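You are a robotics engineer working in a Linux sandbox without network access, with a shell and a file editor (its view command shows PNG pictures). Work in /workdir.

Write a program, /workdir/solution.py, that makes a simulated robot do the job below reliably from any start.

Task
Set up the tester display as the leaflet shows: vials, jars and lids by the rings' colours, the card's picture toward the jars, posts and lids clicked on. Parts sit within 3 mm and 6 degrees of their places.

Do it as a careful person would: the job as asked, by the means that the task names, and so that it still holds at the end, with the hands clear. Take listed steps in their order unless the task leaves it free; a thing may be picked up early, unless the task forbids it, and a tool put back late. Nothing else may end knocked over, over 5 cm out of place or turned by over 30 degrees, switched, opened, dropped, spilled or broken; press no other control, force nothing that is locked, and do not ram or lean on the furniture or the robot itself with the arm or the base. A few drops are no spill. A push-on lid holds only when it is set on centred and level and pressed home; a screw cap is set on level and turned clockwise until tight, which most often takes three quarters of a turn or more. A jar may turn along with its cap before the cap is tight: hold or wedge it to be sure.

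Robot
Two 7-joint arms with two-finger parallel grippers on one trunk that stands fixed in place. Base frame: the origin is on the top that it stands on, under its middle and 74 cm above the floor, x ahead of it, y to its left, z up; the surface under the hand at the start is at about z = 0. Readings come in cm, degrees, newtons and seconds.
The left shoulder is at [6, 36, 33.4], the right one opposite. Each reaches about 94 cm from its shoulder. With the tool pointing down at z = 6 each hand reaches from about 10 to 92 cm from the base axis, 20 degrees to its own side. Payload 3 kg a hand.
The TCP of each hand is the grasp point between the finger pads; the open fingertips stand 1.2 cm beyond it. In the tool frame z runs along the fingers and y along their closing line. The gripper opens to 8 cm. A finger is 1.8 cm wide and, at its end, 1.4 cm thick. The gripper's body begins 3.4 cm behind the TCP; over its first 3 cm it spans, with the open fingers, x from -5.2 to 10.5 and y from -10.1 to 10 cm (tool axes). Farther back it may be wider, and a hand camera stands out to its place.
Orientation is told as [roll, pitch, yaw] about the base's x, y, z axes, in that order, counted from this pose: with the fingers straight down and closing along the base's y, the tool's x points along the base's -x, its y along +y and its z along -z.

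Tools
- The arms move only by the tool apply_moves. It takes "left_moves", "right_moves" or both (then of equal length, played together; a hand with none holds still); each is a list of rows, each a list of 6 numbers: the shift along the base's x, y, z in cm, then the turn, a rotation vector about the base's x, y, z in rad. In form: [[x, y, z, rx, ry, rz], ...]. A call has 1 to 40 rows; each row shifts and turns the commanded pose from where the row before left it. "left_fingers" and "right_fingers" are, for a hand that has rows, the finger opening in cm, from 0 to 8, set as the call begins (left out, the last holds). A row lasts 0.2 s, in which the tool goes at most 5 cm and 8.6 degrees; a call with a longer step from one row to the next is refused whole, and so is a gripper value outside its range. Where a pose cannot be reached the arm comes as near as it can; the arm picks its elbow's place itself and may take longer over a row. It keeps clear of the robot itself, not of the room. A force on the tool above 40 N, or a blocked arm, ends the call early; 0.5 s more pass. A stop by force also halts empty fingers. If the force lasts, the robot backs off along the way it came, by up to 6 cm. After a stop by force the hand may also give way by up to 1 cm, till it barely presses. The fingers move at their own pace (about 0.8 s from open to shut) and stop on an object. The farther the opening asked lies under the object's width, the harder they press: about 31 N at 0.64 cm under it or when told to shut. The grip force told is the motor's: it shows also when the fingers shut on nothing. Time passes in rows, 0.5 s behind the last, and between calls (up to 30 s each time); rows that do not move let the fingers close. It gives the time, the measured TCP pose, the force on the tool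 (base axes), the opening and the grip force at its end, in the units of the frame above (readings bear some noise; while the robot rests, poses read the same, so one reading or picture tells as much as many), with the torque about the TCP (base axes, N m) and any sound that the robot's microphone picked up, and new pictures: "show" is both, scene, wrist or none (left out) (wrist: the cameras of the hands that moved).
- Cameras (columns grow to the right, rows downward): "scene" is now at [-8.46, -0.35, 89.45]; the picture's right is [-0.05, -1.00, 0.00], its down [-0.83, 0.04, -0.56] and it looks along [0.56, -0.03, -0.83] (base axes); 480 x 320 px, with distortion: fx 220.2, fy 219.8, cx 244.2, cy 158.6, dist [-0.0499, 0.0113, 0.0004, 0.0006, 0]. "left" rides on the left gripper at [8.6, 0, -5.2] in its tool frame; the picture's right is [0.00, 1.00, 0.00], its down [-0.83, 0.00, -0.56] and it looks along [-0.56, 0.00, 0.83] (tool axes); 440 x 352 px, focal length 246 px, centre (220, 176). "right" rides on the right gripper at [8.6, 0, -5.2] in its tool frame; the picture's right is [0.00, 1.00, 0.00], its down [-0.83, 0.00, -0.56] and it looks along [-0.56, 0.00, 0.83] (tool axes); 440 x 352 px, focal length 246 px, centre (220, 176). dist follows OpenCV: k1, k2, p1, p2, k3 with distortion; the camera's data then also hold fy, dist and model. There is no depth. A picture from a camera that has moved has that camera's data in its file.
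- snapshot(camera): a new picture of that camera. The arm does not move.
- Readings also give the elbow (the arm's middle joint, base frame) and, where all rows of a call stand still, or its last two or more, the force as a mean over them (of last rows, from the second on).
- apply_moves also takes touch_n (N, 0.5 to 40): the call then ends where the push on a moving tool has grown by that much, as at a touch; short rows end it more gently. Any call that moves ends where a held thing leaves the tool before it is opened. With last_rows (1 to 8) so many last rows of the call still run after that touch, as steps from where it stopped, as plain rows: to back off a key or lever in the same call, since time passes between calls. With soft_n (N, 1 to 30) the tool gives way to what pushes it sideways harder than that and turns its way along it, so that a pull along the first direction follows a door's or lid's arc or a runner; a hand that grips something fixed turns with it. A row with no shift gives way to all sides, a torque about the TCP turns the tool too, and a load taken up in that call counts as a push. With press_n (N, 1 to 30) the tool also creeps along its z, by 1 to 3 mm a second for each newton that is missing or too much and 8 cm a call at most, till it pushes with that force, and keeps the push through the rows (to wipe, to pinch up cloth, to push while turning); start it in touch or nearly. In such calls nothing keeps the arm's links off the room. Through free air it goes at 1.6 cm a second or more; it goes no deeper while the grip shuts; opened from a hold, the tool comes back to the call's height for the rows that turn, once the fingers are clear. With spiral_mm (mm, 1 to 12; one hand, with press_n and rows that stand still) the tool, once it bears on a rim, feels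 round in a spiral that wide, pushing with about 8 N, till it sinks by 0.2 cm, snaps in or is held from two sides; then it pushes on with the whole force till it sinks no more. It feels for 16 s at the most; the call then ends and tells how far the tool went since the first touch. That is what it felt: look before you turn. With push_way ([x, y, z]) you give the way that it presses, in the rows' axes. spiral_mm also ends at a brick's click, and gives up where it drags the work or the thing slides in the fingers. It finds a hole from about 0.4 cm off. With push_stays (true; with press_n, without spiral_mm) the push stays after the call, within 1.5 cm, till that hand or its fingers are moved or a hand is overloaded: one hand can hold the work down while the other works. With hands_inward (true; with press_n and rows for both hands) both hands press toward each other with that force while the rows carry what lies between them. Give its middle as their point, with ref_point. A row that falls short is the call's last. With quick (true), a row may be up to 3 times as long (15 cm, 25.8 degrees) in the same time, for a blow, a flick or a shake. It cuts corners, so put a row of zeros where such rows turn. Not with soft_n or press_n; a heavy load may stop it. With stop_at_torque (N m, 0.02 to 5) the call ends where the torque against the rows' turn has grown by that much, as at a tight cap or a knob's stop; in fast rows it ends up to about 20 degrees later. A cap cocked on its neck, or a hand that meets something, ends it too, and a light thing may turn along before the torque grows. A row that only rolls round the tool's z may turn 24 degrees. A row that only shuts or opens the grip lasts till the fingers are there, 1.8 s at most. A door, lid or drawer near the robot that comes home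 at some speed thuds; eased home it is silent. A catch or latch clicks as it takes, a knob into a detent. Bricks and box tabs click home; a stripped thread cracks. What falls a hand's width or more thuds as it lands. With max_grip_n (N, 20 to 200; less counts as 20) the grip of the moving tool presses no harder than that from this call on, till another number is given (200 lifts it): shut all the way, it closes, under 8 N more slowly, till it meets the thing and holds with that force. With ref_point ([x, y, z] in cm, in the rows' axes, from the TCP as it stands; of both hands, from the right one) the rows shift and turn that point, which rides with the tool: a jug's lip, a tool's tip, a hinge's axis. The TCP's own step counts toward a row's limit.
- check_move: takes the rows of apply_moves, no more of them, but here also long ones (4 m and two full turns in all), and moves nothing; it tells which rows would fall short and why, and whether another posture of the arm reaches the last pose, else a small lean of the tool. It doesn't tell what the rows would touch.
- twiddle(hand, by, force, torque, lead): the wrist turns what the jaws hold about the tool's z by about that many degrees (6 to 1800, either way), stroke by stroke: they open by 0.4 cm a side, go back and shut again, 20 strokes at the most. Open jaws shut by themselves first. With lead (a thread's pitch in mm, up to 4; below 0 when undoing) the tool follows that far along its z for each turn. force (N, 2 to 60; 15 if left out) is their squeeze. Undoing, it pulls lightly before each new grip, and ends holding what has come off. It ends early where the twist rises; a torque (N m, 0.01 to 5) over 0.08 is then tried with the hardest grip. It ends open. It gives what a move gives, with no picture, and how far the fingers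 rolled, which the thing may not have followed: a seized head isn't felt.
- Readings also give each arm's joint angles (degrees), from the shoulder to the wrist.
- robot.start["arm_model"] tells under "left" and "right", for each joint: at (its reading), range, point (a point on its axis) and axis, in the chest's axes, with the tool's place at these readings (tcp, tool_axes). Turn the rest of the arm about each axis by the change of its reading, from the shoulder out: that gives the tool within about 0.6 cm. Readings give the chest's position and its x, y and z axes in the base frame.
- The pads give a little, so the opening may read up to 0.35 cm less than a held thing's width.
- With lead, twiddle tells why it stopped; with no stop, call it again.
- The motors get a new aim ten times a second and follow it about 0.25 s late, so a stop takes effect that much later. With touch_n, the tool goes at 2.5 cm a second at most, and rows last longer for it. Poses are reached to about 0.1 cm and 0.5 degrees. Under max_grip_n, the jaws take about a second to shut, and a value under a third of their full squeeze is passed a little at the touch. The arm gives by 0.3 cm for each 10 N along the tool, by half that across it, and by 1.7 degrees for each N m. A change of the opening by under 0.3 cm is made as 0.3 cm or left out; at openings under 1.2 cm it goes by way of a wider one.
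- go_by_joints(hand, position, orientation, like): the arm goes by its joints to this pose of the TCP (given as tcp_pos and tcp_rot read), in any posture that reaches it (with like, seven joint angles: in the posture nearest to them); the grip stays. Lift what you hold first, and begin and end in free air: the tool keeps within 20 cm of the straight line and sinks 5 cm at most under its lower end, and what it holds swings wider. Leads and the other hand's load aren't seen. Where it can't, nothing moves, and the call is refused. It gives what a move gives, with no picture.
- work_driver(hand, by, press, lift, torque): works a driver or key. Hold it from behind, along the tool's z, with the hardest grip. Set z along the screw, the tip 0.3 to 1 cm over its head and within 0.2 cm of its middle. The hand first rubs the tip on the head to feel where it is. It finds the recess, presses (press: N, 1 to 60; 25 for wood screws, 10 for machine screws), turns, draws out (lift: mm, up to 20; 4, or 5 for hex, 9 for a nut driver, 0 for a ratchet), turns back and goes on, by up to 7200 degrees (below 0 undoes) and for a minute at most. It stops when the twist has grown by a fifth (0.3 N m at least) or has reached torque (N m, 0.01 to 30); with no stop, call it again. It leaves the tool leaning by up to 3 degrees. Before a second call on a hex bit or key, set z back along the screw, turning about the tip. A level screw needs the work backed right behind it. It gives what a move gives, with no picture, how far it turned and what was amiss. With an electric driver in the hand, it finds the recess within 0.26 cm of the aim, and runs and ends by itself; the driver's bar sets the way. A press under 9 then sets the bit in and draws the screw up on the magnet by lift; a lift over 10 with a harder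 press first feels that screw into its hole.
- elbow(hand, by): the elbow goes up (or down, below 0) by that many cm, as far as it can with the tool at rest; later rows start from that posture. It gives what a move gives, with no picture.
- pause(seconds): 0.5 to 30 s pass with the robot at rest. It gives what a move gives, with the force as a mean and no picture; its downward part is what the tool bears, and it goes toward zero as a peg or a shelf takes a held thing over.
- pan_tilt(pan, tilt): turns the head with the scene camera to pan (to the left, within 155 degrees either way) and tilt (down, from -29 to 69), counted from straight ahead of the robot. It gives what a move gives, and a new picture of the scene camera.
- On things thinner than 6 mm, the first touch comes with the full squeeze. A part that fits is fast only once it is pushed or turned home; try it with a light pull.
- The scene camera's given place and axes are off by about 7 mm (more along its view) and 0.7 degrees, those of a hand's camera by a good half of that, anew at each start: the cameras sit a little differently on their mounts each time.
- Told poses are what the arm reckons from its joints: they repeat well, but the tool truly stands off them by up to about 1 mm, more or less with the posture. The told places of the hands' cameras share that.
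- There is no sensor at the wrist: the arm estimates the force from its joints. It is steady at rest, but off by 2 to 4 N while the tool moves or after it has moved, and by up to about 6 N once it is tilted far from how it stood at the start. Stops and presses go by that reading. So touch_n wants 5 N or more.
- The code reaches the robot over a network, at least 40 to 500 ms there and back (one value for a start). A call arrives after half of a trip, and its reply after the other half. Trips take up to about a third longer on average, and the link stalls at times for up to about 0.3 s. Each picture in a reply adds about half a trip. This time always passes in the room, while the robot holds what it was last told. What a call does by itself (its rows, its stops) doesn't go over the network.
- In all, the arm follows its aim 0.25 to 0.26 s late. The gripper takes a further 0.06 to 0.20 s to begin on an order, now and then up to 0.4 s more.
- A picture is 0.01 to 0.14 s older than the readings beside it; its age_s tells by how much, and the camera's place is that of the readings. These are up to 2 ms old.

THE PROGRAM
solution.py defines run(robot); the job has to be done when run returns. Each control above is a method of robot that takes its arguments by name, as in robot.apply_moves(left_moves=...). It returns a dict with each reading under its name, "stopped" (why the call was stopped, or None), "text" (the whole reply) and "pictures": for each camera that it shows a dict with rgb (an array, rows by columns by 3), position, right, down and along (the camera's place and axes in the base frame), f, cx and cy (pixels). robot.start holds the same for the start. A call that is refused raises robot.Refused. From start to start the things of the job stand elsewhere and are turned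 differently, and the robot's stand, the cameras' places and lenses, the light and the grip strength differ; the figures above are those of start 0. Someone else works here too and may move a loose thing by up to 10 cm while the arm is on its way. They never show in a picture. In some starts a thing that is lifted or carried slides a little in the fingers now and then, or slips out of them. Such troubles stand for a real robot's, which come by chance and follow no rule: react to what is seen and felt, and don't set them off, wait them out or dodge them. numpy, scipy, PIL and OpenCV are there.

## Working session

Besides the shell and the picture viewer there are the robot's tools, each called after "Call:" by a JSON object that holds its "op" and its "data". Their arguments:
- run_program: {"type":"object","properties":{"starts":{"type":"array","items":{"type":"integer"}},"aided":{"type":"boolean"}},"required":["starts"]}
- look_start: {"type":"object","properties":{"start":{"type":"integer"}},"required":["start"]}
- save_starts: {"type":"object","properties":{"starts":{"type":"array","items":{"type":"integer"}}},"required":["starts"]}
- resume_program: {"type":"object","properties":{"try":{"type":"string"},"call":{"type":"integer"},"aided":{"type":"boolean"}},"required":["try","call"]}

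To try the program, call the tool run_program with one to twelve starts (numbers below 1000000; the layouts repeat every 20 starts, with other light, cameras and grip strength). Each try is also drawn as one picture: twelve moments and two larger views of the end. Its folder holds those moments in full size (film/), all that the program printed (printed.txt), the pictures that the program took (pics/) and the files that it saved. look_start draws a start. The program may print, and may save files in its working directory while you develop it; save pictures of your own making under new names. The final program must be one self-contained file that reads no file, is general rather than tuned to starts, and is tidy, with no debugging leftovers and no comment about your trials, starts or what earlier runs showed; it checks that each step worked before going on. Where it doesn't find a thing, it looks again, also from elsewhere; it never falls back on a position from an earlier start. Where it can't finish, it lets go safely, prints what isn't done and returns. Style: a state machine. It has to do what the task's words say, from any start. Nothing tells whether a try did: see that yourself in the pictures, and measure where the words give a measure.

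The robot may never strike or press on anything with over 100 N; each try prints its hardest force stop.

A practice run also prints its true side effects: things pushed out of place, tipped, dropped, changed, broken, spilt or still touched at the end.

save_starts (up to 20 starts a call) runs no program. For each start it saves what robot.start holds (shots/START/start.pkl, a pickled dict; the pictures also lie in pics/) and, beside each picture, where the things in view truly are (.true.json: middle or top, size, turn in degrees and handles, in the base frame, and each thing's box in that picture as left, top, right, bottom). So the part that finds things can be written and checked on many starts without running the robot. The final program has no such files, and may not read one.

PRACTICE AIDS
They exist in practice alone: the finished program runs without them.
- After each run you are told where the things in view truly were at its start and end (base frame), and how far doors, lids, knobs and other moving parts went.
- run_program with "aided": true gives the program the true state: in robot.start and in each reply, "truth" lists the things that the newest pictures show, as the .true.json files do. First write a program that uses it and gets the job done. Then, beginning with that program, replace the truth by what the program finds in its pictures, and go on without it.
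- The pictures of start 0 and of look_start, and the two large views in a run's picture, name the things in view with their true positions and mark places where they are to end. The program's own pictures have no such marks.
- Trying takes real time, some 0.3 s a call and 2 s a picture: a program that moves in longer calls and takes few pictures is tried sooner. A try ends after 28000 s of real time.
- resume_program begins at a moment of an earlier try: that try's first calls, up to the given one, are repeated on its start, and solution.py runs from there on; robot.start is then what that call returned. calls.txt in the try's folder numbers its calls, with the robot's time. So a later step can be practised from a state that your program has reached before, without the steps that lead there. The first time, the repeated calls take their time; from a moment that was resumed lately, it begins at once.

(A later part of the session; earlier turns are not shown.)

```bash
cd /workdir/dev && wc -l p*.py && cat p5_world.py
```

```text
   253 p1_geom.py
   105 p2_parts.py
   380 p3_vision.py
   207 p4_arm.py
   339 p5_world.py
   246 p6_plan.py
   575 p7_job.py
  2105 total


# ------------------------------------------------------------------------------------ world

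WORK_RADIUS = 55.0                  # the parts lie within this distance of the plinth
LOOSE = covariance_of((0.8, 0.8, 0.4, 3, 3, 8))
IN_HOLDER = covariance_of((0.8, 0.8, 0.06, 0.3, 0.3, 6))
STANDING = covariance_of((0.5, 0.5, 0.08, 0.2, 0.2, 2))
SEATED = covariance_of((0.15, 0.15, 0.04, 0.3, 0.3, 1))
CERTAIN, SURE, LIKELY = 0.8, 0.6, 0.45      # scores that end a search, that make a find, and that bear out a guess


@dataclass(eq=False)
class Thing:
    kind: str
    shape: Shape
    colour: str = None
    base: "Thing" = None            # what it is to be set on
    seat: np.ndarray = None         # its place there, in the base's frame
    pose: np.ndarray = None
    doubt: np.ndarray = None        # the pose's covariance, in the thing's own axes
    score: float = 0.0              # of the match that found it; 0 while it is missing
    placed: bool = False
    clicked: bool = False
    dropped: bool = False
    tries: int = 0
    shunned: tuple = ()             # tool poses at which a step with it went wrong

    def __str__(self):
        return f"{self.colour} {self.kind}" if self.colour else self.kind

    @property
    def middle(self):
        return apply(self.pose, self.shape.middle)

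    @property
    def looseness(self):
        """How far from a guess, and from its way of resting, the thing may be found."""
        return {"plinth": STANDING, "card": IN_HOLDER}.get(self.kind, LOOSE)

    def seat_pose(self):
        """Its place on its base, turned as nearly as may be to how it is now."""
        return self.shape.nearest_alike(self.base.pose @ self.seat, self.pose)

    def is_seated(self, pose):
        """Whether the thing sits in its place when it is at that pose. A click has proved the last millimetres."""
        twist = twist_between(self.shape.nearest_alike(self.base.pose @ self.seat, pose), pose)
        errors = np.linalg.norm(twist[:2]) / 0.3, abs(twist[2]) / 0.3, np.degrees(np.linalg.norm(twist[3:])) / 5
        return max(errors) < (4 if self.clicked else 1)

    def believe(self, pose, covariance):
        frame = np.kron(np.eye(2), pose[:3, :3])
        self.pose, self.doubt = pose, frame.T @ covariance @ frame

    def observe(self, match):
        """Blends a match into the estimate, or starts afresh from it where the two disagree."""
        pose, covariance = match.pose, match.covariance
        if self.score:
            frame = np.kron(np.eye(2), self.pose[:3, :3])
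            known = frame @ self.doubt @ frame.T
            twist, weight = twist_between(self.pose, pose), np.linalg.inv(known + covariance)
            if twist @ weight @ twist < 25:
                pose, covariance = nudged(self.pose, known @ weight @ twist), known - known @ weight @ known
        self.believe(pose, covariance)
        self.score = max(self.score, match.score)

    def resting_pose(self):
        """The estimate without a tilt that is too small to be real; a round thing that lies has -x up."""
        pose, axis = self.pose, self.pose[:3, 2]
        if np.linalg.norm(axis[:2]) * self.shape.radius < 0.15:
            pose = pose_of(axes=turn("z", yaw_of(pose)) @ turn("x", 180 * (axis[2] < 0)))
        elif tilt_of(pose) >= 45 and not self.shape.symmetry:
            pose = pose_of(axes=turn("z", np.degrees(np.arctan2(axis[1], axis[0]))) @ turn("y", tilt_of(pose)))
        return pose_of(self.middle - pose[:3, :3] @ self.shape.middle, pose[:3, :3])


def rests_of(thing):
    """The ways in which a thing may rest on the table or a board, the usual one first."""
    tilts = [0]
    if thing.kind == "vial" or (thing.kind in ("post", "jar", "lid") and thing.tries):
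        tilts += [90]
    if thing.kind in ("jar", "lid") and (thing.dropped or thing.tries > 1):
        tilts += [180]
    if thing.dropped:
        tilts += [25, 155, 65, 115] if 180 in tilts else [25, 65]
    axes = [turn(axis, tilt) for tilt in tilts for axis in ("yx" if tilt and thing.shape.symmetry else "y")]
    return [pose_of((0, 0, BOARD_TOP / 2 - (thing.shape.skin @ each[2]).min()), each) for each in axes]


def shows_picture(view, pose):
    """Whether the card's picture is on its side of -y; None if the view is too flat to tell."""
    eye = apply(inverse(pose), view.eye)
    x, z = np.meshgrid(np.linspace(-8.5, 8.5, 18), np.linspace(3.2, 7.6, 6))
    points = np.column_stack([x.ravel(), np.full(x.size, 0.2 * np.sign(eye[1])), z.ravel()])
    pixels = view.project(apply(pose, points))
    clear = view.inside(pixels) & (view.meets(apply(pose, points), view.blockers)[0] > 0)
    if abs(unit(eye - points.mean(axis=0))[1]) < 0.25 or clear.mean() < 0.5:
        return None
    return bool((view.channels_at(pixels[clear])[:, CHANNELS.index("teal")].mean() > 0.2) == (eye[1] < 0))


def slot_at_foot(view, pose, before):
    """Whether a lying post is the other way round: by its dark slot, or else by its pose before."""
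    toward = unit(apply(inverse(pose), view.eye) - (0, 0, 4))
    y, z = np.meshgrid(np.linspace(-0.5, 0.5, 11), (6.7, 7.1, 7.5, 1.3, 0.9, 0.5))
    side = apply(pose, np.stack([0 * y + 1.3 * np.sign(toward[0]), y, z], axis=-1))
    top, foot = view.channels_at(view.project(side))[..., CHANNELS.index("light")].min(axis=1).reshape(2, 3).mean(axis=1)
    if abs(toward[0]) > 0.35 and abs(top - foot) > 0.2:
        return foot < top
    return before is not None and pose[:3, 2] @ before[:3, 2] < 0


class World:
    """What is known to be on the table."""

    def __init__(self, fixtures):
        self.plinth = Thing("plinth", plinth_shape(COLOURS))
        self.parts, self.fixtures = [], list(fixtures)
        self.footing = [(0.0, 0.0)]         # points that are known to be on the table

    def list_parts(self, ring_colours):
        """The parts and their places, in the leaflet's order."""
        plinth = self.plinth
        riser = Thing("riser", riser_shape(), None, plinth, upright(0, RISER_ROW, PLINTH_TOP))
        columns = list(zip(ring_colours, COLUMNS))
        jars = [Thing("jar", jar_shape(colour), colour, plinth, upright(x, RING_ROW, PLINTH_TOP)) for colour, x in columns]
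        self.parts = [
            *(Thing("post", post_shape(), None, plinth, upright(x, POST_ROW, PLINTH_TOP)) for x in both_ways(POST_SPAN)),
            riser,
            Thing("card", card_shape(), None, plinth, upright(0, POST_ROW, PLINTH_TOP + SLOT_FLOOR)),
            *(Thing("vial", vial_shape(colour), colour, riser, upright(x, 0, RISER_TOP)) for colour, x in columns),
            *jars,
            *(Thing("lid", lid_shape(jar.colour), jar.colour, jar, upright(0, 0, JAR_SHOULDER)) for jar in jars)]

    def bodies(self, *but):
        """Everything to keep off, a missing part included where it was last seen."""
        things = [thing for thing in (self.plinth, *self.parts) if thing.pose is not None and thing not in but]
        return [(thing.shape, thing.pose) for thing in things] + self.fixtures

    def carry_along(self, base, pose):
        """Gives a thing a new pose, and moves what is set on it likewise."""
        for part in self.parts:
            if part.placed and part.base is base:
                self.carry_along(part, pose @ inverse(base.pose) @ part.pose)
        base.pose = pose

    def match(self, view, thing, doubt=None, quick=False):
        pose = upright(*thing.pose[:2, 3], 0, yaw_of(thing.pose)) if thing is self.plinth else thing.pose
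        doubt = thing.looseness if doubt is None else doubt
        return (fit if quick else best_fit)(view, thing.shape, pose, doubt, self.bodies(thing))

    def find(self, view, thing, middle, radius):
        """The best match for a thing in a region, unless a surer find stands there already."""
        best, others = Match(np.eye(4)), self.bodies(thing)
        for poses in self.guesses(view, thing, middle, radius):
            for pose in poses:
                match = fit(view, thing.shape, pose, thing.looseness, others, reaches=(7, 4, 3, 2, 1.5))
                leans, lowest = 15 < tilt_of(match.pose) % 90 < 75, apply(match.pose, thing.shape.skin)[:, 2].min()
                if thing.dropped and (leans or lowest > 2.0):
                    match.painted *= 0.85       # it is less likely to lean, or to lie on top of something
                if (match.score > max(best.score, SURE) and self.has_room(thing, match)
                        and (thing.kind != "lid" or stands_out(view, thing.shape, match.pose, others, thing.colour))):
                    best = match
            if best.score > CERTAIN:
                break
        if thing.kind == "post" and tilt_of(best.pose) > 45 and slot_at_foot(view, best.pose, thing.pose):
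            best.pose = best.pose @ pose_of(2 * thing.shape.middle, turn("y", 180))
        return best

    def guesses(self, view, thing, middle, radius):
        """Poses to try, for one way of resting after another. Only a dropped part can lie on the display."""
        known = [] if thing.pose is None else [thing.pose, thing.seat_pose()] if thing.dropped else [thing.pose]
        if thing.kind in RIMS:
            places = search_rims(view, RIMS[thing.kind], BOARD_TOP + 2 * thing.shape.half[2], middle, radius)
            flips = range(0, thing.shape.symmetry, 180)
            yield known + [upright(x, y, BOARD_TOP, yaw + flip) for x, y, yaw in places for flip in flips]
        elif thing is self.plinth:
            poses = search(view, thing.shape.core, np.eye(4), middle, radius)
            yield [pose @ upright(0, 0, 0, flip) for pose in poses for flip in (0, 180)]
        else:
            for rest in rests_of(thing):
                poses = search(view, thing.shape, rest, middle, radius, thing.colour)
                yield known + [self.on_top(view, thing, pose) if thing.dropped else pose for pose in poses]
                known = []

    def on_top(self, view, thing, pose):
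        """A pose moved toward the eye until it rests on the display and not within it."""
        toward = view.eye - apply(pose, thing.shape.middle)
        while pose[2, 3] < view.eye[2] / 2 and self.sinks_in(thing, pose, 0.1):
            pose = shifted(pose, 0.25 * toward / toward[2])
        return pose

    def sinks_in(self, thing, pose, depth):
        display = [other for other in (self.plinth, *self.parts) if other is self.plinth or other.placed]
        return any(gap_between(thing.shape, pose, other.shape.core if thing.dropped else other.shape, other.pose, 0.0) < -depth
                   for other in display if other is not thing)

    def rivals(self, thing, pose):
        """The loose parts that are thought to stand where a thing is seen."""
        return [other for other in self.parts if other is not thing and other.score and not other.placed
                and (gap_between(thing.shape, pose, other.shape, other.pose, 0.0) < -0.35
                     or np.linalg.norm(apply(pose, thing.shape.middle) - other.middle) < 1.5)]

    def has_room(self, thing, match):
        return ((thing is self.plinth or not self.sinks_in(thing, match.pose, 0.35))
                and all(rival.score < match.score - 0.1 for rival in self.rivals(thing, match.pose)))

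    def adopt(self, thing, match):
        """Takes a find as the thing's new pose; whatever was thought to stand there is missing."""
        for rival in self.rivals(thing, match.pose):
            rival.score = 0.0
        if thing.pose is not None:
            match.pose = thing.shape.nearest_alike(match.pose, thing.pose)
        thing.score = 0.0
        thing.observe(match)

    def discover(self, view, thing, middle, radius, to_beat=0.0):
        match = self.find(view, thing, middle, radius)
        if match.score > to_beat:
            self.adopt(thing, match)
        return match.score > to_beat

    def follow(self, view, thing, careful=False):
        """Brings a loose thing's pose up to date. False if the view should show it and does not."""
        edge_on = thing.kind == "card" and shows_picture(view, thing.pose) is None
        match = self.match(view, thing, SEATED if edge_on else None, quick=not careful)
        if match.in_view < 0.4 or (edge_on and match.quality > LIKELY):
            return True
        if match.quality < (CERTAIN if careful else LIKELY):
            found = self.find(view, thing, thing.middle, 12.0)
            if found.score > match.score + 0.1:
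                self.adopt(thing, found)
                return True
        if match.quality > LIKELY:
            thing.observe(match)
        return match.quality > LIKELY

    def update(self, view, but=None):
        """Follows the loose parts near the camera."""
        for part in self.parts:
            if (part.score and not part.placed and part is not but and np.linalg.norm(part.middle - view.eye) < 48
                    and view.inside(view.project(part.middle))):
                self.follow(view, part)

    def scan(self, view, middle, radius):
        """Searches a region for the missing parts, the large ones first, and for better matches of the others."""
        for _ in range(2):
            wanted = sorted((part for part in self.parts if part.score < 0.88 and not part.placed),
                            key=lambda part: part.colour is not None)
            if not [part for part in wanted if self.discover(view, part, middle, radius, part.score + 0.05)]:
                break

    def places_to_search(self, scene):
        """Spots that together cover the work area, first those that show the most wood and colour."""
        points = grid(self.plinth.middle, WORK_RADIUS, 1.5, 1.5)
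        points = points[scene.inside(scene.project(points))]
        seen = scene.channels_at(scene.project(points))
        weights = 0.03 + seen[:, CHANNELS.index("wood")] + 10 * seen[:, CHANNELS.index("coloured")]
        spots = grid(self.plinth.middle, WORK_RADIUS - 15, 4.0, 1.5)
        cover = ramp(np.linalg.norm(spots[:, None] - points, axis=2), 26, 8)
        for _ in range(10):
            best = (cover @ weights).argmax()
            weights = weights * (1 - cover[best]) ** 2
            yield spots[best]


def bare_spots(view, footing, middle, radius, size):
    """Points on the table or a board around which the view shows nothing but even ground."""
    spots, table = [], cv2.convexHull(np.array(footing, np.float32))
    for spot in grid(middle, radius, 2.5, BOARD_TOP / 2):
        points = grid(spot, size, 0.7, spot[2])
        if (cv2.pointPolygonTest(table, spot[:2].tolist(), False) > 0 and view.inside(view.project(points)).all()
                and (view.meets(points, view.blockers)[0] > 0).all()):
            seen = view.channels_at(view.project(points), blur=1)
            wood, light = seen[:, CHANNELS.index("wood")], seen[:, CHANNELS.index("light")]
            if np.ptp(wood) < 0.6 and np.ptp(light) < 0.7 and seen[:, CHANNELS.index("coloured")].max() < 0.5:
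                spots.append(spot * [1, 1, 2 * (wood.mean() > 0.5)])
    return spots


def clutter_in(scene, middle):
    """The yellow cloth that lies beside the work, as columns to keep off."""
    points = grid(middle, WORK_RADIUS + 10, 1.0, 4.0)
    points = points[scene.inside(scene.project(points))]
    column, row = np.rint(scene.project(points)).astype(int).T
    cells, counts = np.unique(np.round(points[scene.yellow[row, column] > 0.5, :2] / 5), axis=0, return_counts=True)
    return [(Shape([Tube("cloth", 3.0, (0, 7.0))]), upright(*(5 * cell), 0)) for cell in cells[counts > 10]]


def best_match(view, shape, middle, radius):
    """The best match for a large thing that stands on the table."""
    doubt = covariance_of((2, 2, 0.5, 0.7, 0.7, 6))
    matches = [fit(view, shape, pose, doubt, reaches=(9, 6, 4, 3, 2, 1.5))
               for pose in search(view, shape, np.eye(4), middle, radius)]
    return max(matches, key=lambda match: match.score, default=Match(np.eye(4)))


def read_rings(sightings):
    """The turn (0 or 180) that puts the plinth's rings on its side of -y, and their colours along x."""
    angle = np.linspace(0, 2 * np.pi, 24, endpoint=False)
    circle = np.column_stack([2.13 * np.cos(angle), 2.13 * np.sin(angle), np.full(len(angle), 2.0)])
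    rings = np.array([circle + [x, RING_ROW, 0] for x in COLUMNS])
    readings = []
    for flip in (0, 180):
        shown = 0
        for view, pose in sightings:
            points = apply(pose @ upright(0, 0, 0, flip), rings)
            shown = shown + view.channels_at(view.project(points))[..., :len(COLOURS)].mean(axis=1) / len(sightings)
        order = linear_sum_assignment(-shown)
        readings.append((shown[order].mean(), flip, [COLOURS[index] for index in order[1]]))
    strength, flip, colours = max(readings)
    if strength < 0.15:
        raise Trouble("the rings' colours cannot be made out")
    return flip, colours


def calibrate(views, shape, guesses):
    """How a hand's camera really sits on its mount, and the pose of the thing that all views show."""
    doubt = covariance_of((1, 1, 1, 1.5, 1.5, 3))
    seen = [(view, max((fit(view, shape, pose, doubt, reaches=(9, 5, 3, 2, 1.5, 1.5)) for pose in guesses),
                       key=lambda match: match.quality)) for view in views]
    seen = [(view, match, np.linalg.cholesky(np.linalg.inv(match.covariance)).T)
            for view, match in seen if match.quality > CERTAIN]
    if len(seen) < 3:
        raise Trouble("too few views show the plinth well")
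    start = upright(*seen[0][1].pose[:2, 3], 0, yaw_of(seen[0][1].pose))
    spreads = np.array([0.6, 0.6, 0.6, *np.radians([0.7] * 3), 9, 9, 0.04, *np.radians([0.1, 0.1, 30])])

    def misses(values):
        mount, pose = nudged(np.eye(4), values[:6]), nudged(start, values[6:])
        return np.array([twist_between(match.pose, view.pose @ inverse(view.told @ mount) @ pose) for view, match, _ in seen])

    def residuals(values):
        return np.concatenate([*(weight @ miss for (_, _, weight), miss in zip(seen, misses(values))), values / spreads])

    values = least_squares(residuals, np.zeros(12), x_scale=spreads, loss="soft_l1", f_scale=2.0).x
    if np.linalg.norm(misses(values)[:, :3], axis=1).max() > 0.3:
        raise Trouble("the views of the plinth disagree")
    return nudged(np.eye(4), values[:6]), nudged(start, values[6:])
```

```bash
cd /workdir/dev && cat p3_vision.py
```

```text
# ----------------------------------------------------------------------------------- vision

CHANNELS = (*COLOURS, "coloured", "wood", "neutral", "light")


@cache
def look_of(paint):
    """What a paint is expected to show in a view's channels: on a side, and on a face that looks up."""
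    if paint and paint.startswith("dark"):
        return [look[:-1] + [-0.6] for look in look_of(paint.split()[1])]
    lights = {"white": (0.3, 1.0), "grey": (-0.5, 0.3), "shade": (-0.6, -0.6), "black": (-1.3, -1.3), "steel": (0.2, 0.2),
              "wood": (-0.5, 0.3)}.get(paint, (0.0, 0.0))
    blends = {None: {"wood": 0.4, "neutral": 0.6}, "print": {"teal": 0.45, "neutral": 0.55},
              "pale": {"teal": 0.22, "wood": 0.2, "neutral": 0.58}}
    shares = blends.get(paint, {paint if paint in CHANNELS else "neutral": 1.0})
    return [[shares.get(channel, 0.0) for channel in CHANNELS[:-1]] + [light] for light in lights]


def looks_along(shape, pose, eye, rays):
    """How far off a posed shape is along each ray (inf beside it), and what the channels should show there."""
    reach, index, face = shape.cast(apply(inverse(pose), eye), rays @ pose[:3, :3])
    upward = np.abs(pose[2, :3]).argmax()
    lit = face == (upward if shape.symmetry or upward == 2 else 0)
    looks = np.array([look_of(solid.paint) for solid in shape.solids] + [look_of(None)])
    return reach, looks[index, lit.astype(int)]


def ramp(value, start, end):
    return np.clip((value - start) / (end - start), 0, 1)


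def white_balance(rgb):
    """Channel gains that turn the prevailing colour of a picture, that of the table, into grey."""
    pixels = rgb[rgb.shape[0] // 12:rgb.shape[0] * 2 // 3].reshape(-1, 3).astype(float)
    pixels = pixels[(pixels.max(axis=1) < 235) & (pixels.min(axis=1) > 25)]
    tints = np.log(pixels) - np.log(pixels).mean(axis=1, keepdims=True)
    tint = np.median(tints, axis=0)
    for reach in (0.2, 0.12, 0.08):
        off = np.linalg.norm(tints - tint, axis=1)
        tint = np.median(tints[off <= max(reach, np.percentile(off, 10))], axis=0)
    return np.exp(tint.max() - tint)


class View:
    """A picture, the camera's pose, and for each pixel how much it looks like each paint."""

    def __init__(self, picture, gains, mount=None):
        rgb, self.focal = np.asarray(picture["rgb"], np.uint8), picture["f"]
        self.centre = np.array([picture["cx"], picture["cy"]]) - 0.5
        if picture.get("dist") is not None:
            ideal = np.array([[self.focal, 0, self.centre[0]], [0, self.focal, self.centre[1]], [0, 0, 1]])
            lens = ideal.copy()
            lens[1, 1] = picture.get("fy", self.focal)
            rgb = cv2.undistort(rgb, lens, np.asarray(picture["dist"], float), None, ideal)
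        axes = Rotation.from_matrix(np.array([picture[key] for key in ("right", "down", "along")]).T)
        self.told = pose_of(picture["position"], axes.as_matrix())
        self.pose = self.told if mount is None else self.told @ mount
        self.size = np.array(rgb.shape[1::-1])
        self.linear = (rgb.astype(np.float32) / 255) ** 2
        self.channels, self.yellow = self.classify(cv2.GaussianBlur(rgb.astype(np.float32) / 255, (0, 0), 0.6), gains)
        self.blurred, self.blockers = {}, []

    @staticmethod
    def classify(rgb, gains):
        burnt, rgb = ramp(rgb, 0.92, 0.98), rgb * gains.astype(np.float32)
        likely = rgb.max(axis=2, keepdims=True).repeat(3, axis=2)       # what an over-exposed channel would show
        likely[..., 0] = np.maximum(likely[..., 0], 1.7 * rgb[..., 1] - 0.7 * rgb[..., 2])
        rgb = rgb + burnt * (likely - rgb)
        hue = cv2.cvtColor(rgb, cv2.COLOR_RGB2HSV)[..., 0]
        strength = np.ptp(rgb, axis=2) / (rgb.max(axis=2) + 0.04)

        def tint(middle, width, faint):
            return ramp(np.abs(wrap(hue - middle)), 1.7 * width, width) * ramp(strength, faint, faint + 0.2)

        warm = tint(28, 13, 0.2)
        deep = ramp((rgb[..., 0] - rgb[..., 1]) / (rgb[..., 0] + 0.04), 0.31, 0.42)
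        colours = [tint(338, 16, 0.12), tint(168, 25, 0.12), warm * deep, tint(272, 22, 0.1)]
        light = np.log(rgb.mean(axis=2) + 0.05)
        channels = [*colours, np.max(colours, axis=0), warm * (1 - deep), ramp(strength, 0.42, 0.17), light]
        return np.stack(channels, axis=-1).astype(np.float32), tint(50, 5, 0.55)

    @property
    def eye(self):
        return self.pose[:3, 3]

    def project(self, points):
        local = (points - self.eye) @ self.pose[:3, :3]
        return local[..., :2] / np.maximum(local[..., 2:], 1e-3) * self.focal + self.centre

    def on_level(self, pixels, z):
        """Where the rays through these pixels meet the height z."""
        rays = np.column_stack([(pixels - self.centre) / self.focal, np.ones(len(pixels))]) @ self.pose[:3, :3].T
        return self.eye + rays * ((z - self.eye[2]) / np.minimum(rays[:, 2], -1e-3))[:, None]

    def inside(self, pixels, margin=3):
        return np.all((pixels > margin) & (pixels < self.size - 1 - margin), axis=-1)

    def channels_at(self, pixels, blur=0):
        if blur not in self.blurred:
            self.blurred[blur] = cv2.blur(self.channels, (2 * blur + 1, 2 * blur + 1))
        pixels = np.clip(pixels + 0.5, 0, self.size - 1).astype(np.int32)
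        return self.blurred[blur].reshape(-1, len(CHANNELS)).take(pixels[..., 1] * self.size[0] + pixels[..., 0], axis=0)

    def near_paint(self, points, paint, pixels):
        size = 2 * int(pixels) + 1
        mask = cv2.dilate((self.channels[..., CHANNELS.index(paint)] > 0.5).astype(np.uint8), np.ones((size, size)))
        column, row = np.rint(self.project(points)).astype(int).T
        return mask[row, column] > 0

    def may_hide(self, shape, pose, bodies):
        """Those of the bodies, and of the view's own blockers, that are in line with a shape."""
        def cone(shape, pose):
            toward = apply(pose, shape.middle) - self.eye
            return unit(toward), np.arcsin(min(1.0, (shape.radius + 1) / np.linalg.norm(toward)))

        axis, width = cone(shape, pose)
        bodies = [(body, *cone(*body)) for body in [*self.blockers, *bodies]]
        return [body for body, toward, wide in bodies if toward @ axis > np.cos(min(np.pi, width + wide))]

    def meets(self, points, bodies):
        """On the rays through these points: how far behind each the nearest body is, and its look."""
        rays, reach = unit(points - self.eye), np.linalg.norm(points - self.eye, axis=1)
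        nearest, looks = np.full(len(points), np.inf), np.zeros((len(points), len(CHANNELS)))
        for shape, pose in bodies:
            toward = apply(pose, shape.middle) - self.eye
            near = np.flatnonzero(toward @ toward - (rays @ toward) ** 2 < shape.radius ** 2)
            if len(near):
                met, look = looks_along(shape, pose, self.eye, rays[near])
                nearer = met < nearest[near]
                nearest[near[nearer]], looks[near[nearer]] = met[nearer], look[nearer]
        return nearest - reach, looks


@dataclass
class Outline:
    """Points on the lines that a shape shows to an eye, in the shape's frame."""
    points: np.ndarray
    across: np.ndarray      # unit vectors across the lines, square to the line of sight
    length: np.ndarray      # less than 1 for foreshortened lines
    looks: np.ndarray       # what the channels should show on either side
    depth: np.ndarray       # how far behind the line the shape is on that side (inf beside it)

    @property
    def step(self):
        return self.looks[:, 0] - self.looks[:, 1]

    @property
    def matters(self):
        return np.minimum((self.step ** 2).sum(axis=1), 1) * self.length

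    def only(self, keep):
        return Outline(*(values[keep] for values in vars(self).values()))

    def distinct(self):
        return self.only(((self.step ** 2).sum(axis=1) > 0.12) & (self.matters > 0.03))


def outline_of(shape, pose, eye, spacing, blur):
    points, tangents = shape.edges(apply(inverse(pose), eye), spacing)
    sights = points - apply(inverse(pose), eye)
    across = np.cross(unit(sights), tangents)
    across, length = unit(across), np.linalg.norm(across, axis=1)

    def either_side(offset):
        rays = unit(sights[:, None] + across[:, None] * [[offset], [-offset]]).reshape(-1, 3)
        met, looks = looks_along(shape, pose, eye, rays @ pose[:3, :3].T)
        return met.reshape(-1, 2) - np.linalg.norm(sights, axis=1)[:, None], looks.reshape(-1, 2, len(CHANNELS))

    behind, sharp = either_side(0.015)
    shows = (np.abs(behind).min(axis=1) < 0.3) & (behind.max(axis=1) > -0.1)
    points, sights, across, length, sharp = (values[shows] for values in (points, sights, across, length, sharp))
    behind, looks = either_side(blur)
    outline = Outline(points, across, length, looks, behind)
    return outline.only(((sharp[:, 0] - sharp[:, 1] - 0.5 * outline.step) * outline.step).sum(axis=1) > 0).distinct()


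def evidence(step, measured):
    """How well measured changes across lines agree with the expected ones, 1 at best."""
    return np.clip(np.einsum("...c,...c", unit(step).astype(np.float32), measured) / 0.6, -0.5, 1)


@dataclass
class Match:
    pose: np.ndarray
    quality: float = 0.0        # the share of the outline in view that the picture bears out
    in_view: float = 0.0        # the share of the outline that is in the picture and not hidden
    painted: float = 0.0        # how well the shape's own paints show within it
    covariance: np.ndarray = None

    @property
    def score(self):
        """How sure it is that this is the thing, when nothing says that it should be here."""
        return self.quality * self.painted * min(1.0, 0.25 + self.in_view / 1.2)


def find_edges(view, outline, pose, reach):
    """Looks across the outline for edges: their offsets in pixels, their weights, the normals."""
    points = apply(pose, outline.points)
    pixels = view.project(points)
    normals = unit(view.project(points + 0.01 * outline.across @ pose[:3, :3].T) - pixels)
    offsets = np.arange(-reach - 1.5, reach + 1.6, 0.5)
    line = pixels[:, None] + normals[:, None] * offsets[:, None]
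    along = normals[:, None, ::-1] * [0.8, -0.8]
    profile = sum(cv2.remap(view.linear, (line + k * along).astype(np.float32), None, cv2.INTER_CUBIC,
                            borderMode=cv2.BORDER_REPLICATE) for k in (-1, 0, 1)) / 3
    slope = np.linalg.norm(profile[:, 2:] - profile[:, :-2], axis=2)
    before, middle, after = slope[:, 1:-3], slope[:, 2:-2], slope[:, 3:-1]
    level = np.linalg.norm(profile[:, 6:] + profile[:, :-6], axis=2) / 2 + 0.02
    channels = view.channels_at(line)
    agrees = evidence(outline.step[:, None], channels[:, 6:] - channels[:, :-6])
    weight = (middle >= before) & (middle > after)
    weight = weight * ramp(middle / level, 0.03, 0.2) * ramp(agrees, 0.0, 0.4)
    best = (weight * np.exp(-(offsets[3:-3] / (reach + 0.5)) ** 2)).argmax(axis=1)
    at = np.arange(len(best)), best
    bend = np.minimum(before[at] - 2 * middle[at] + after[at], -1e-9)
    return offsets[3:-3][best] + np.clip(0.25 * (before[at] - after[at]) / bend, -0.3, 0.3), weight[at], normals


def visible_outline(view, shape, pose, bodies):
    """The part of a shape's outline that the view should show among the bodies, and its share of the whole."""
    pixel = max(np.linalg.norm(apply(pose, shape.middle) - view.eye), 8.0) / view.focal
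    whole = outline_of(shape, pose, view.eye, 3 * pixel, 1.3 * pixel)
    sides = whole.points[:, None] + whole.across[:, None] * [[2.5 * pixel], [-2.5 * pixel]]
    behind, backdrop = view.meets(apply(pose, sides).reshape(-1, 3), bodies)
    behind, backdrop = behind.reshape(-1, 2), backdrop.reshape(whole.looks.shape)
    covered = behind < whole.depth - 2 * pixel
    whole.looks, whole.depth = np.where(covered[..., None], backdrop, whole.looks), np.where(covered, np.inf, whole.depth)
    shows = view.inside(view.project(apply(pose, whole.points))) & (behind.min(axis=1) > -0.25 - 5 * pixel)
    wood = CHANNELS.index("wood")
    on_board = np.isinf(whole.depth) & (view.channels_at(view.project(apply(pose, sides)))[..., wood] > 0.5)
    blends_in = (on_board & (whole.looks[:, ::-1, wood] == 1)).any(axis=1)
    return whole.only(shows & ~blends_in).distinct(), shows.mean() if len(shows) else 0.0


def bias_of(view, shape, pose):
    """The covariance of what no number of edge points averages out: blur, shading and the camera's own error."""
    sight = apply(pose, shape.middle) - view.eye
    distance, size = np.linalg.norm(sight), np.sort(shape.half)[1:].mean()
    edge = 0.01 + 0.25 * distance / view.focal
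    about_middle = covariance_of([0.03 + 0.003 * distance] * 3 + [0.1 + np.degrees(edge / size)] * 3)
    about_middle[:3, :3] += np.outer(sight, sight) * (edge / size) ** 2
    to_origin = np.eye(6)
    to_origin[:3, 3:] = np.cross(np.eye(3), pose[:3, :3] @ shape.middle)
    return to_origin @ about_middle @ to_origin.T


def fit(view, shape, anchor, doubt, blockers=(), reaches=(5, 3, 2, 1.5, 1.5), start=None):
    """Moves a shape, within the covariance `doubt` of a pose, until its outline lies on the picture's edges."""
    pose, stiffness = anchor if start is None else start, np.linalg.inv(doubt)
    blockers = view.may_hide(shape, pose, blockers)
    for reach in reaches:
        outline, in_view = visible_outline(view, shape, pose, blockers)
        if len(outline.points) < 12:
            return Match(pose)
        offsets, weights, normals = find_edges(view, outline, pose, reach)
        points = apply(pose, outline.points)
        pixels = view.project(points)
        shifts = np.column_stack([((view.project(points + 1e-4 * axis) - pixels) * normals).sum(axis=1) / 1e-4
                                  for axis in np.eye(3)])
        jacobian = np.hstack([shifts, np.cross(points - pose[:3, 3], shifts)])
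        trust = weights * outline.matters
        trust = trust / 0.3 ** 2 / max(1.0, np.sqrt(trust.sum() / 10))
        twist, pull = np.zeros(6), stiffness @ twist_between(pose, anchor)
        for slack in np.geomspace(reach, max(0.5, reach / 4), 5):
            robust = trust / (1 + ((offsets - jacobian @ twist) / slack) ** 2) ** 2
            covariance = np.linalg.inv(jacobian.T @ (jacobian * robust[:, None]) + stiffness)
            twist = covariance @ (jacobian.T @ (robust * offsets) + pull)
        pose = nudged(pose, twist)
    on_edge = np.minimum(2 * weights, 1) * ramp(np.abs(offsets - jacobian @ twist), 1.3, 0.6)
    pinning = outline.matters[:, None] * outline.across ** 2
    pinned = ((on_edge @ pinning + 1) / (pinning.sum(axis=0) + 1))[shape.half.argmax()]
    sides = view.channels_at(pixels[:, None] + normals[:, None] * np.array([1.5, -1.5])[:, None])
    own = np.isfinite(outline.depth)
    paints = outline.looks[own][:, :-1].argmax(axis=1)
    shown = sides[own][np.arange(len(paints)), paints]
    painted = min([1.0] + [np.mean(shown[paints == paint]) + 2.0 / np.sum(paints == paint) for paint in np.unique(paints)])
    quality = np.average(on_edge, weights=outline.matters) * ramp(pinned, -0.2, 0.5)
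    return Match(pose, quality, in_view, ramp(painted, 0.0, 0.35), covariance + bias_of(view, shape, pose))


def best_fit(view, shape, pose, doubt, blockers=()):
    """As `fit`, but tried from all round the pose where the outline may have caught on a wrong edge."""
    best = fit(view, shape, pose, doubt, blockers)
    if best.quality < 0.93 and best.in_view > 0.1:
        step = 4 * np.linalg.norm(apply(pose, shape.skin) - view.eye, axis=1).min() / view.focal
        for shift in ((0, 0, 0), (1, 0, 0), (-1, 0, 0), (0, 1, 0), (0, -1, 0)):
            match = fit(view, shape, pose, doubt, blockers, (2.5, 2, 1.5, 1.5), shifted(pose, step * np.array(shift)))
            best = match if match.quality > best.quality + 0.02 else best
    return best


def stands_out(view, shape, pose, bodies, paint):
    """False if other bodies of the same paint account for what is seen within a shape's outline as well as it does."""
    corners = view.project(apply(pose, shape.skin))
    pixels = np.stack(np.meshgrid(*np.linspace(corners.min(axis=0), corners.max(axis=0), 16).T), axis=-1).reshape(-1, 2)
    rays, channel = unit(view.on_level(pixels, 0.0) - view.eye), CHANNELS.index(paint)
    reach, looks = looks_along(shape, pose, view.eye, rays)
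    met = np.isfinite(reach) & view.inside(pixels)
    behind, backdrop = view.meets(view.eye + rays[met] * reach[met, None], view.may_hide(shape, pose, bodies))
    seen = ramp(view.channels_at(pixels[met])[:, channel], 0.05, 0.5)
    gains = (np.abs(seen - backdrop[:, channel]) - np.abs(seen - looks[met, channel]))[behind > -0.3]
    return backdrop[behind > -0.3, channel].sum() < 0.25 * len(gains) or gains.sum() > 0.06 * len(gains)


def template_of(shape, pose, eye, slack):
    """A thinned outline for searching, kept for eyes that look from about the same direction."""
    toward = apply(inverse(pose), eye) - shape.middle
    key = (np.abs(pose[2, :3]).argmax(), round(np.degrees(np.arctan2(toward[1], toward[0])) / 15), round(np.log(slack) * 3),
           round(np.degrees(np.arccos(unit(toward)[2])) / 8), round(np.log(np.linalg.norm(toward)) * 4))
    if key not in shape.templates:
        outline = outline_of(shape, pose, eye, slack, 0.7 * slack)
        draw = np.random.default_rng(0).random(len(outline.matters)) ** (1 / outline.matters)
        shape.templates[key] = outline.only(np.argsort(-draw)[:96])
    return shape.templates[key]


def grid(middle, radius, step, height):
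    line = np.arange(-radius, radius + step / 2, step)
    x, y = np.meshgrid(line, line)
    return np.stack([x + middle[0], y + middle[1], 0 * x + height], axis=-1)[np.hypot(x, y) <= radius + step]


def search_rims(view, rims, height, middle, radius, count=3):
    """The likeliest (x, y, yaw) of a pattern of thin white lines at a height, given as points (x, y, weight)."""
    cell, margin = 0.25, 14.0
    ridges = cv2.morphologyEx(np.sqrt(view.linear).min(axis=2), cv2.MORPH_TOPHAT, np.ones((11, 11)))
    line = np.arange(-radius - margin, radius + margin, cell)
    x, y = np.meshgrid(line + middle[0], line + middle[1])
    pixels = view.project(np.stack([x, y, 0 * x + height], axis=-1)).astype(np.float32)
    level = cv2.remap(ramp(ridges, 0.06, 0.35), pixels, None, cv2.INTER_LINEAR)
    level = cv2.dilate(level, np.ones((3, 3))) - 0.7 * cv2.blur(level, (13, 13))
    found, bins = [], np.arange(-margin - cell / 2, margin + cell, cell)
    for yaw in range(0, 180, 2):
        across, along = (rims[:, :2] @ turn("z", yaw)[:2, :2].T).T
        kernel = np.histogram2d(along, across, bins, weights=rims[:, 2])[0]
        agrees = cv2.filter2D(level, -1, kernel, borderType=cv2.BORDER_CONSTANT)
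        best = agrees.argmax()
        found.append((agrees.flat[best], x.flat[best], y.flat[best], yaw))
    places = []
    for _, *place in sorted(found, reverse=True):
        if len(places) < count and all(np.hypot(*np.subtract(place, other)[:2]) > 2 for other in places):
            places.append(place)
    return places


def search(view, shape, rest, middle, radius, paint=None, count=4):
    """The likeliest poses of a shape that rests as in `rest`, turned anyhow, within `radius` of `middle`."""
    centre = apply(rest, shape.middle)
    rest = shifted(rest, -centre * [1, 1, 0])
    distance = np.linalg.norm(view.eye - [middle[0], middle[1], centre[2]])
    slack = max(2 * distance / view.focal, shape.radius / 14)
    spots = grid(middle, radius, 1.4 * slack, centre[2])
    spots = spots[view.inside(view.project(spots))]
    if paint is not None:
        spots = spots[view.near_paint(spots, paint, shape.half[:2].max() * view.focal / distance)]
    period = shape.symmetry if abs(rest[2, 2]) > 0.999 else 360
    span = np.linalg.norm(apply(rest, shape.skin)[:, :2], axis=1).max()
    yaws = np.linspace(0, period, max(1, int(np.radians(period) * span / slack / 1.2)), endpoint=False)
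    tiles = np.floor(spots[:, :2] / (0.3 * distance))
    found = []
    for tile in np.unique(tiles, axis=0):
        for yaw in yaws:
            origins, turned = spots[(tiles == tile).all(axis=1)] * [1, 1, 0], upright(0, 0, 0, yaw) @ rest
            template = template_of(shape, turned, view.eye - origins.mean(axis=0), slack)
            points, across = apply(turned, template.points), slack * template.across @ turned[:3, :3].T
            total, blur = np.zeros(len(origins)), int(0.8 * slack * view.focal / np.linalg.norm(view.eye - origins[0]))
            for stage, keep in ((slice(0, 16), 20 + len(origins) // 8), (slice(16, 48), 10), (slice(48, 96), 2)):
                ahead, behind = (view.project(origins[:, None] + points[stage] + side * across[stage]) for side in (1, -1))
                agrees = evidence(template.step[stage], view.channels_at(ahead, blur) - view.channels_at(behind, blur))
                total = total + np.where(view.inside(ahead), agrees, 0.15).sum(axis=1)
                best = np.argsort(-total)[:keep]
                origins, total = origins[best], total[best]
            found += [(score / max(len(points), 24), shifted(turned, origin)) for score, origin in zip(total, origins)]
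    poses = []
    for _, pose in sorted(found, key=lambda entry: -entry[0]):
        if len(poses) < count and all(shape.separation(pose, other) > 4 * slack for other in poses):
            poses.append(pose)
    return poses
```

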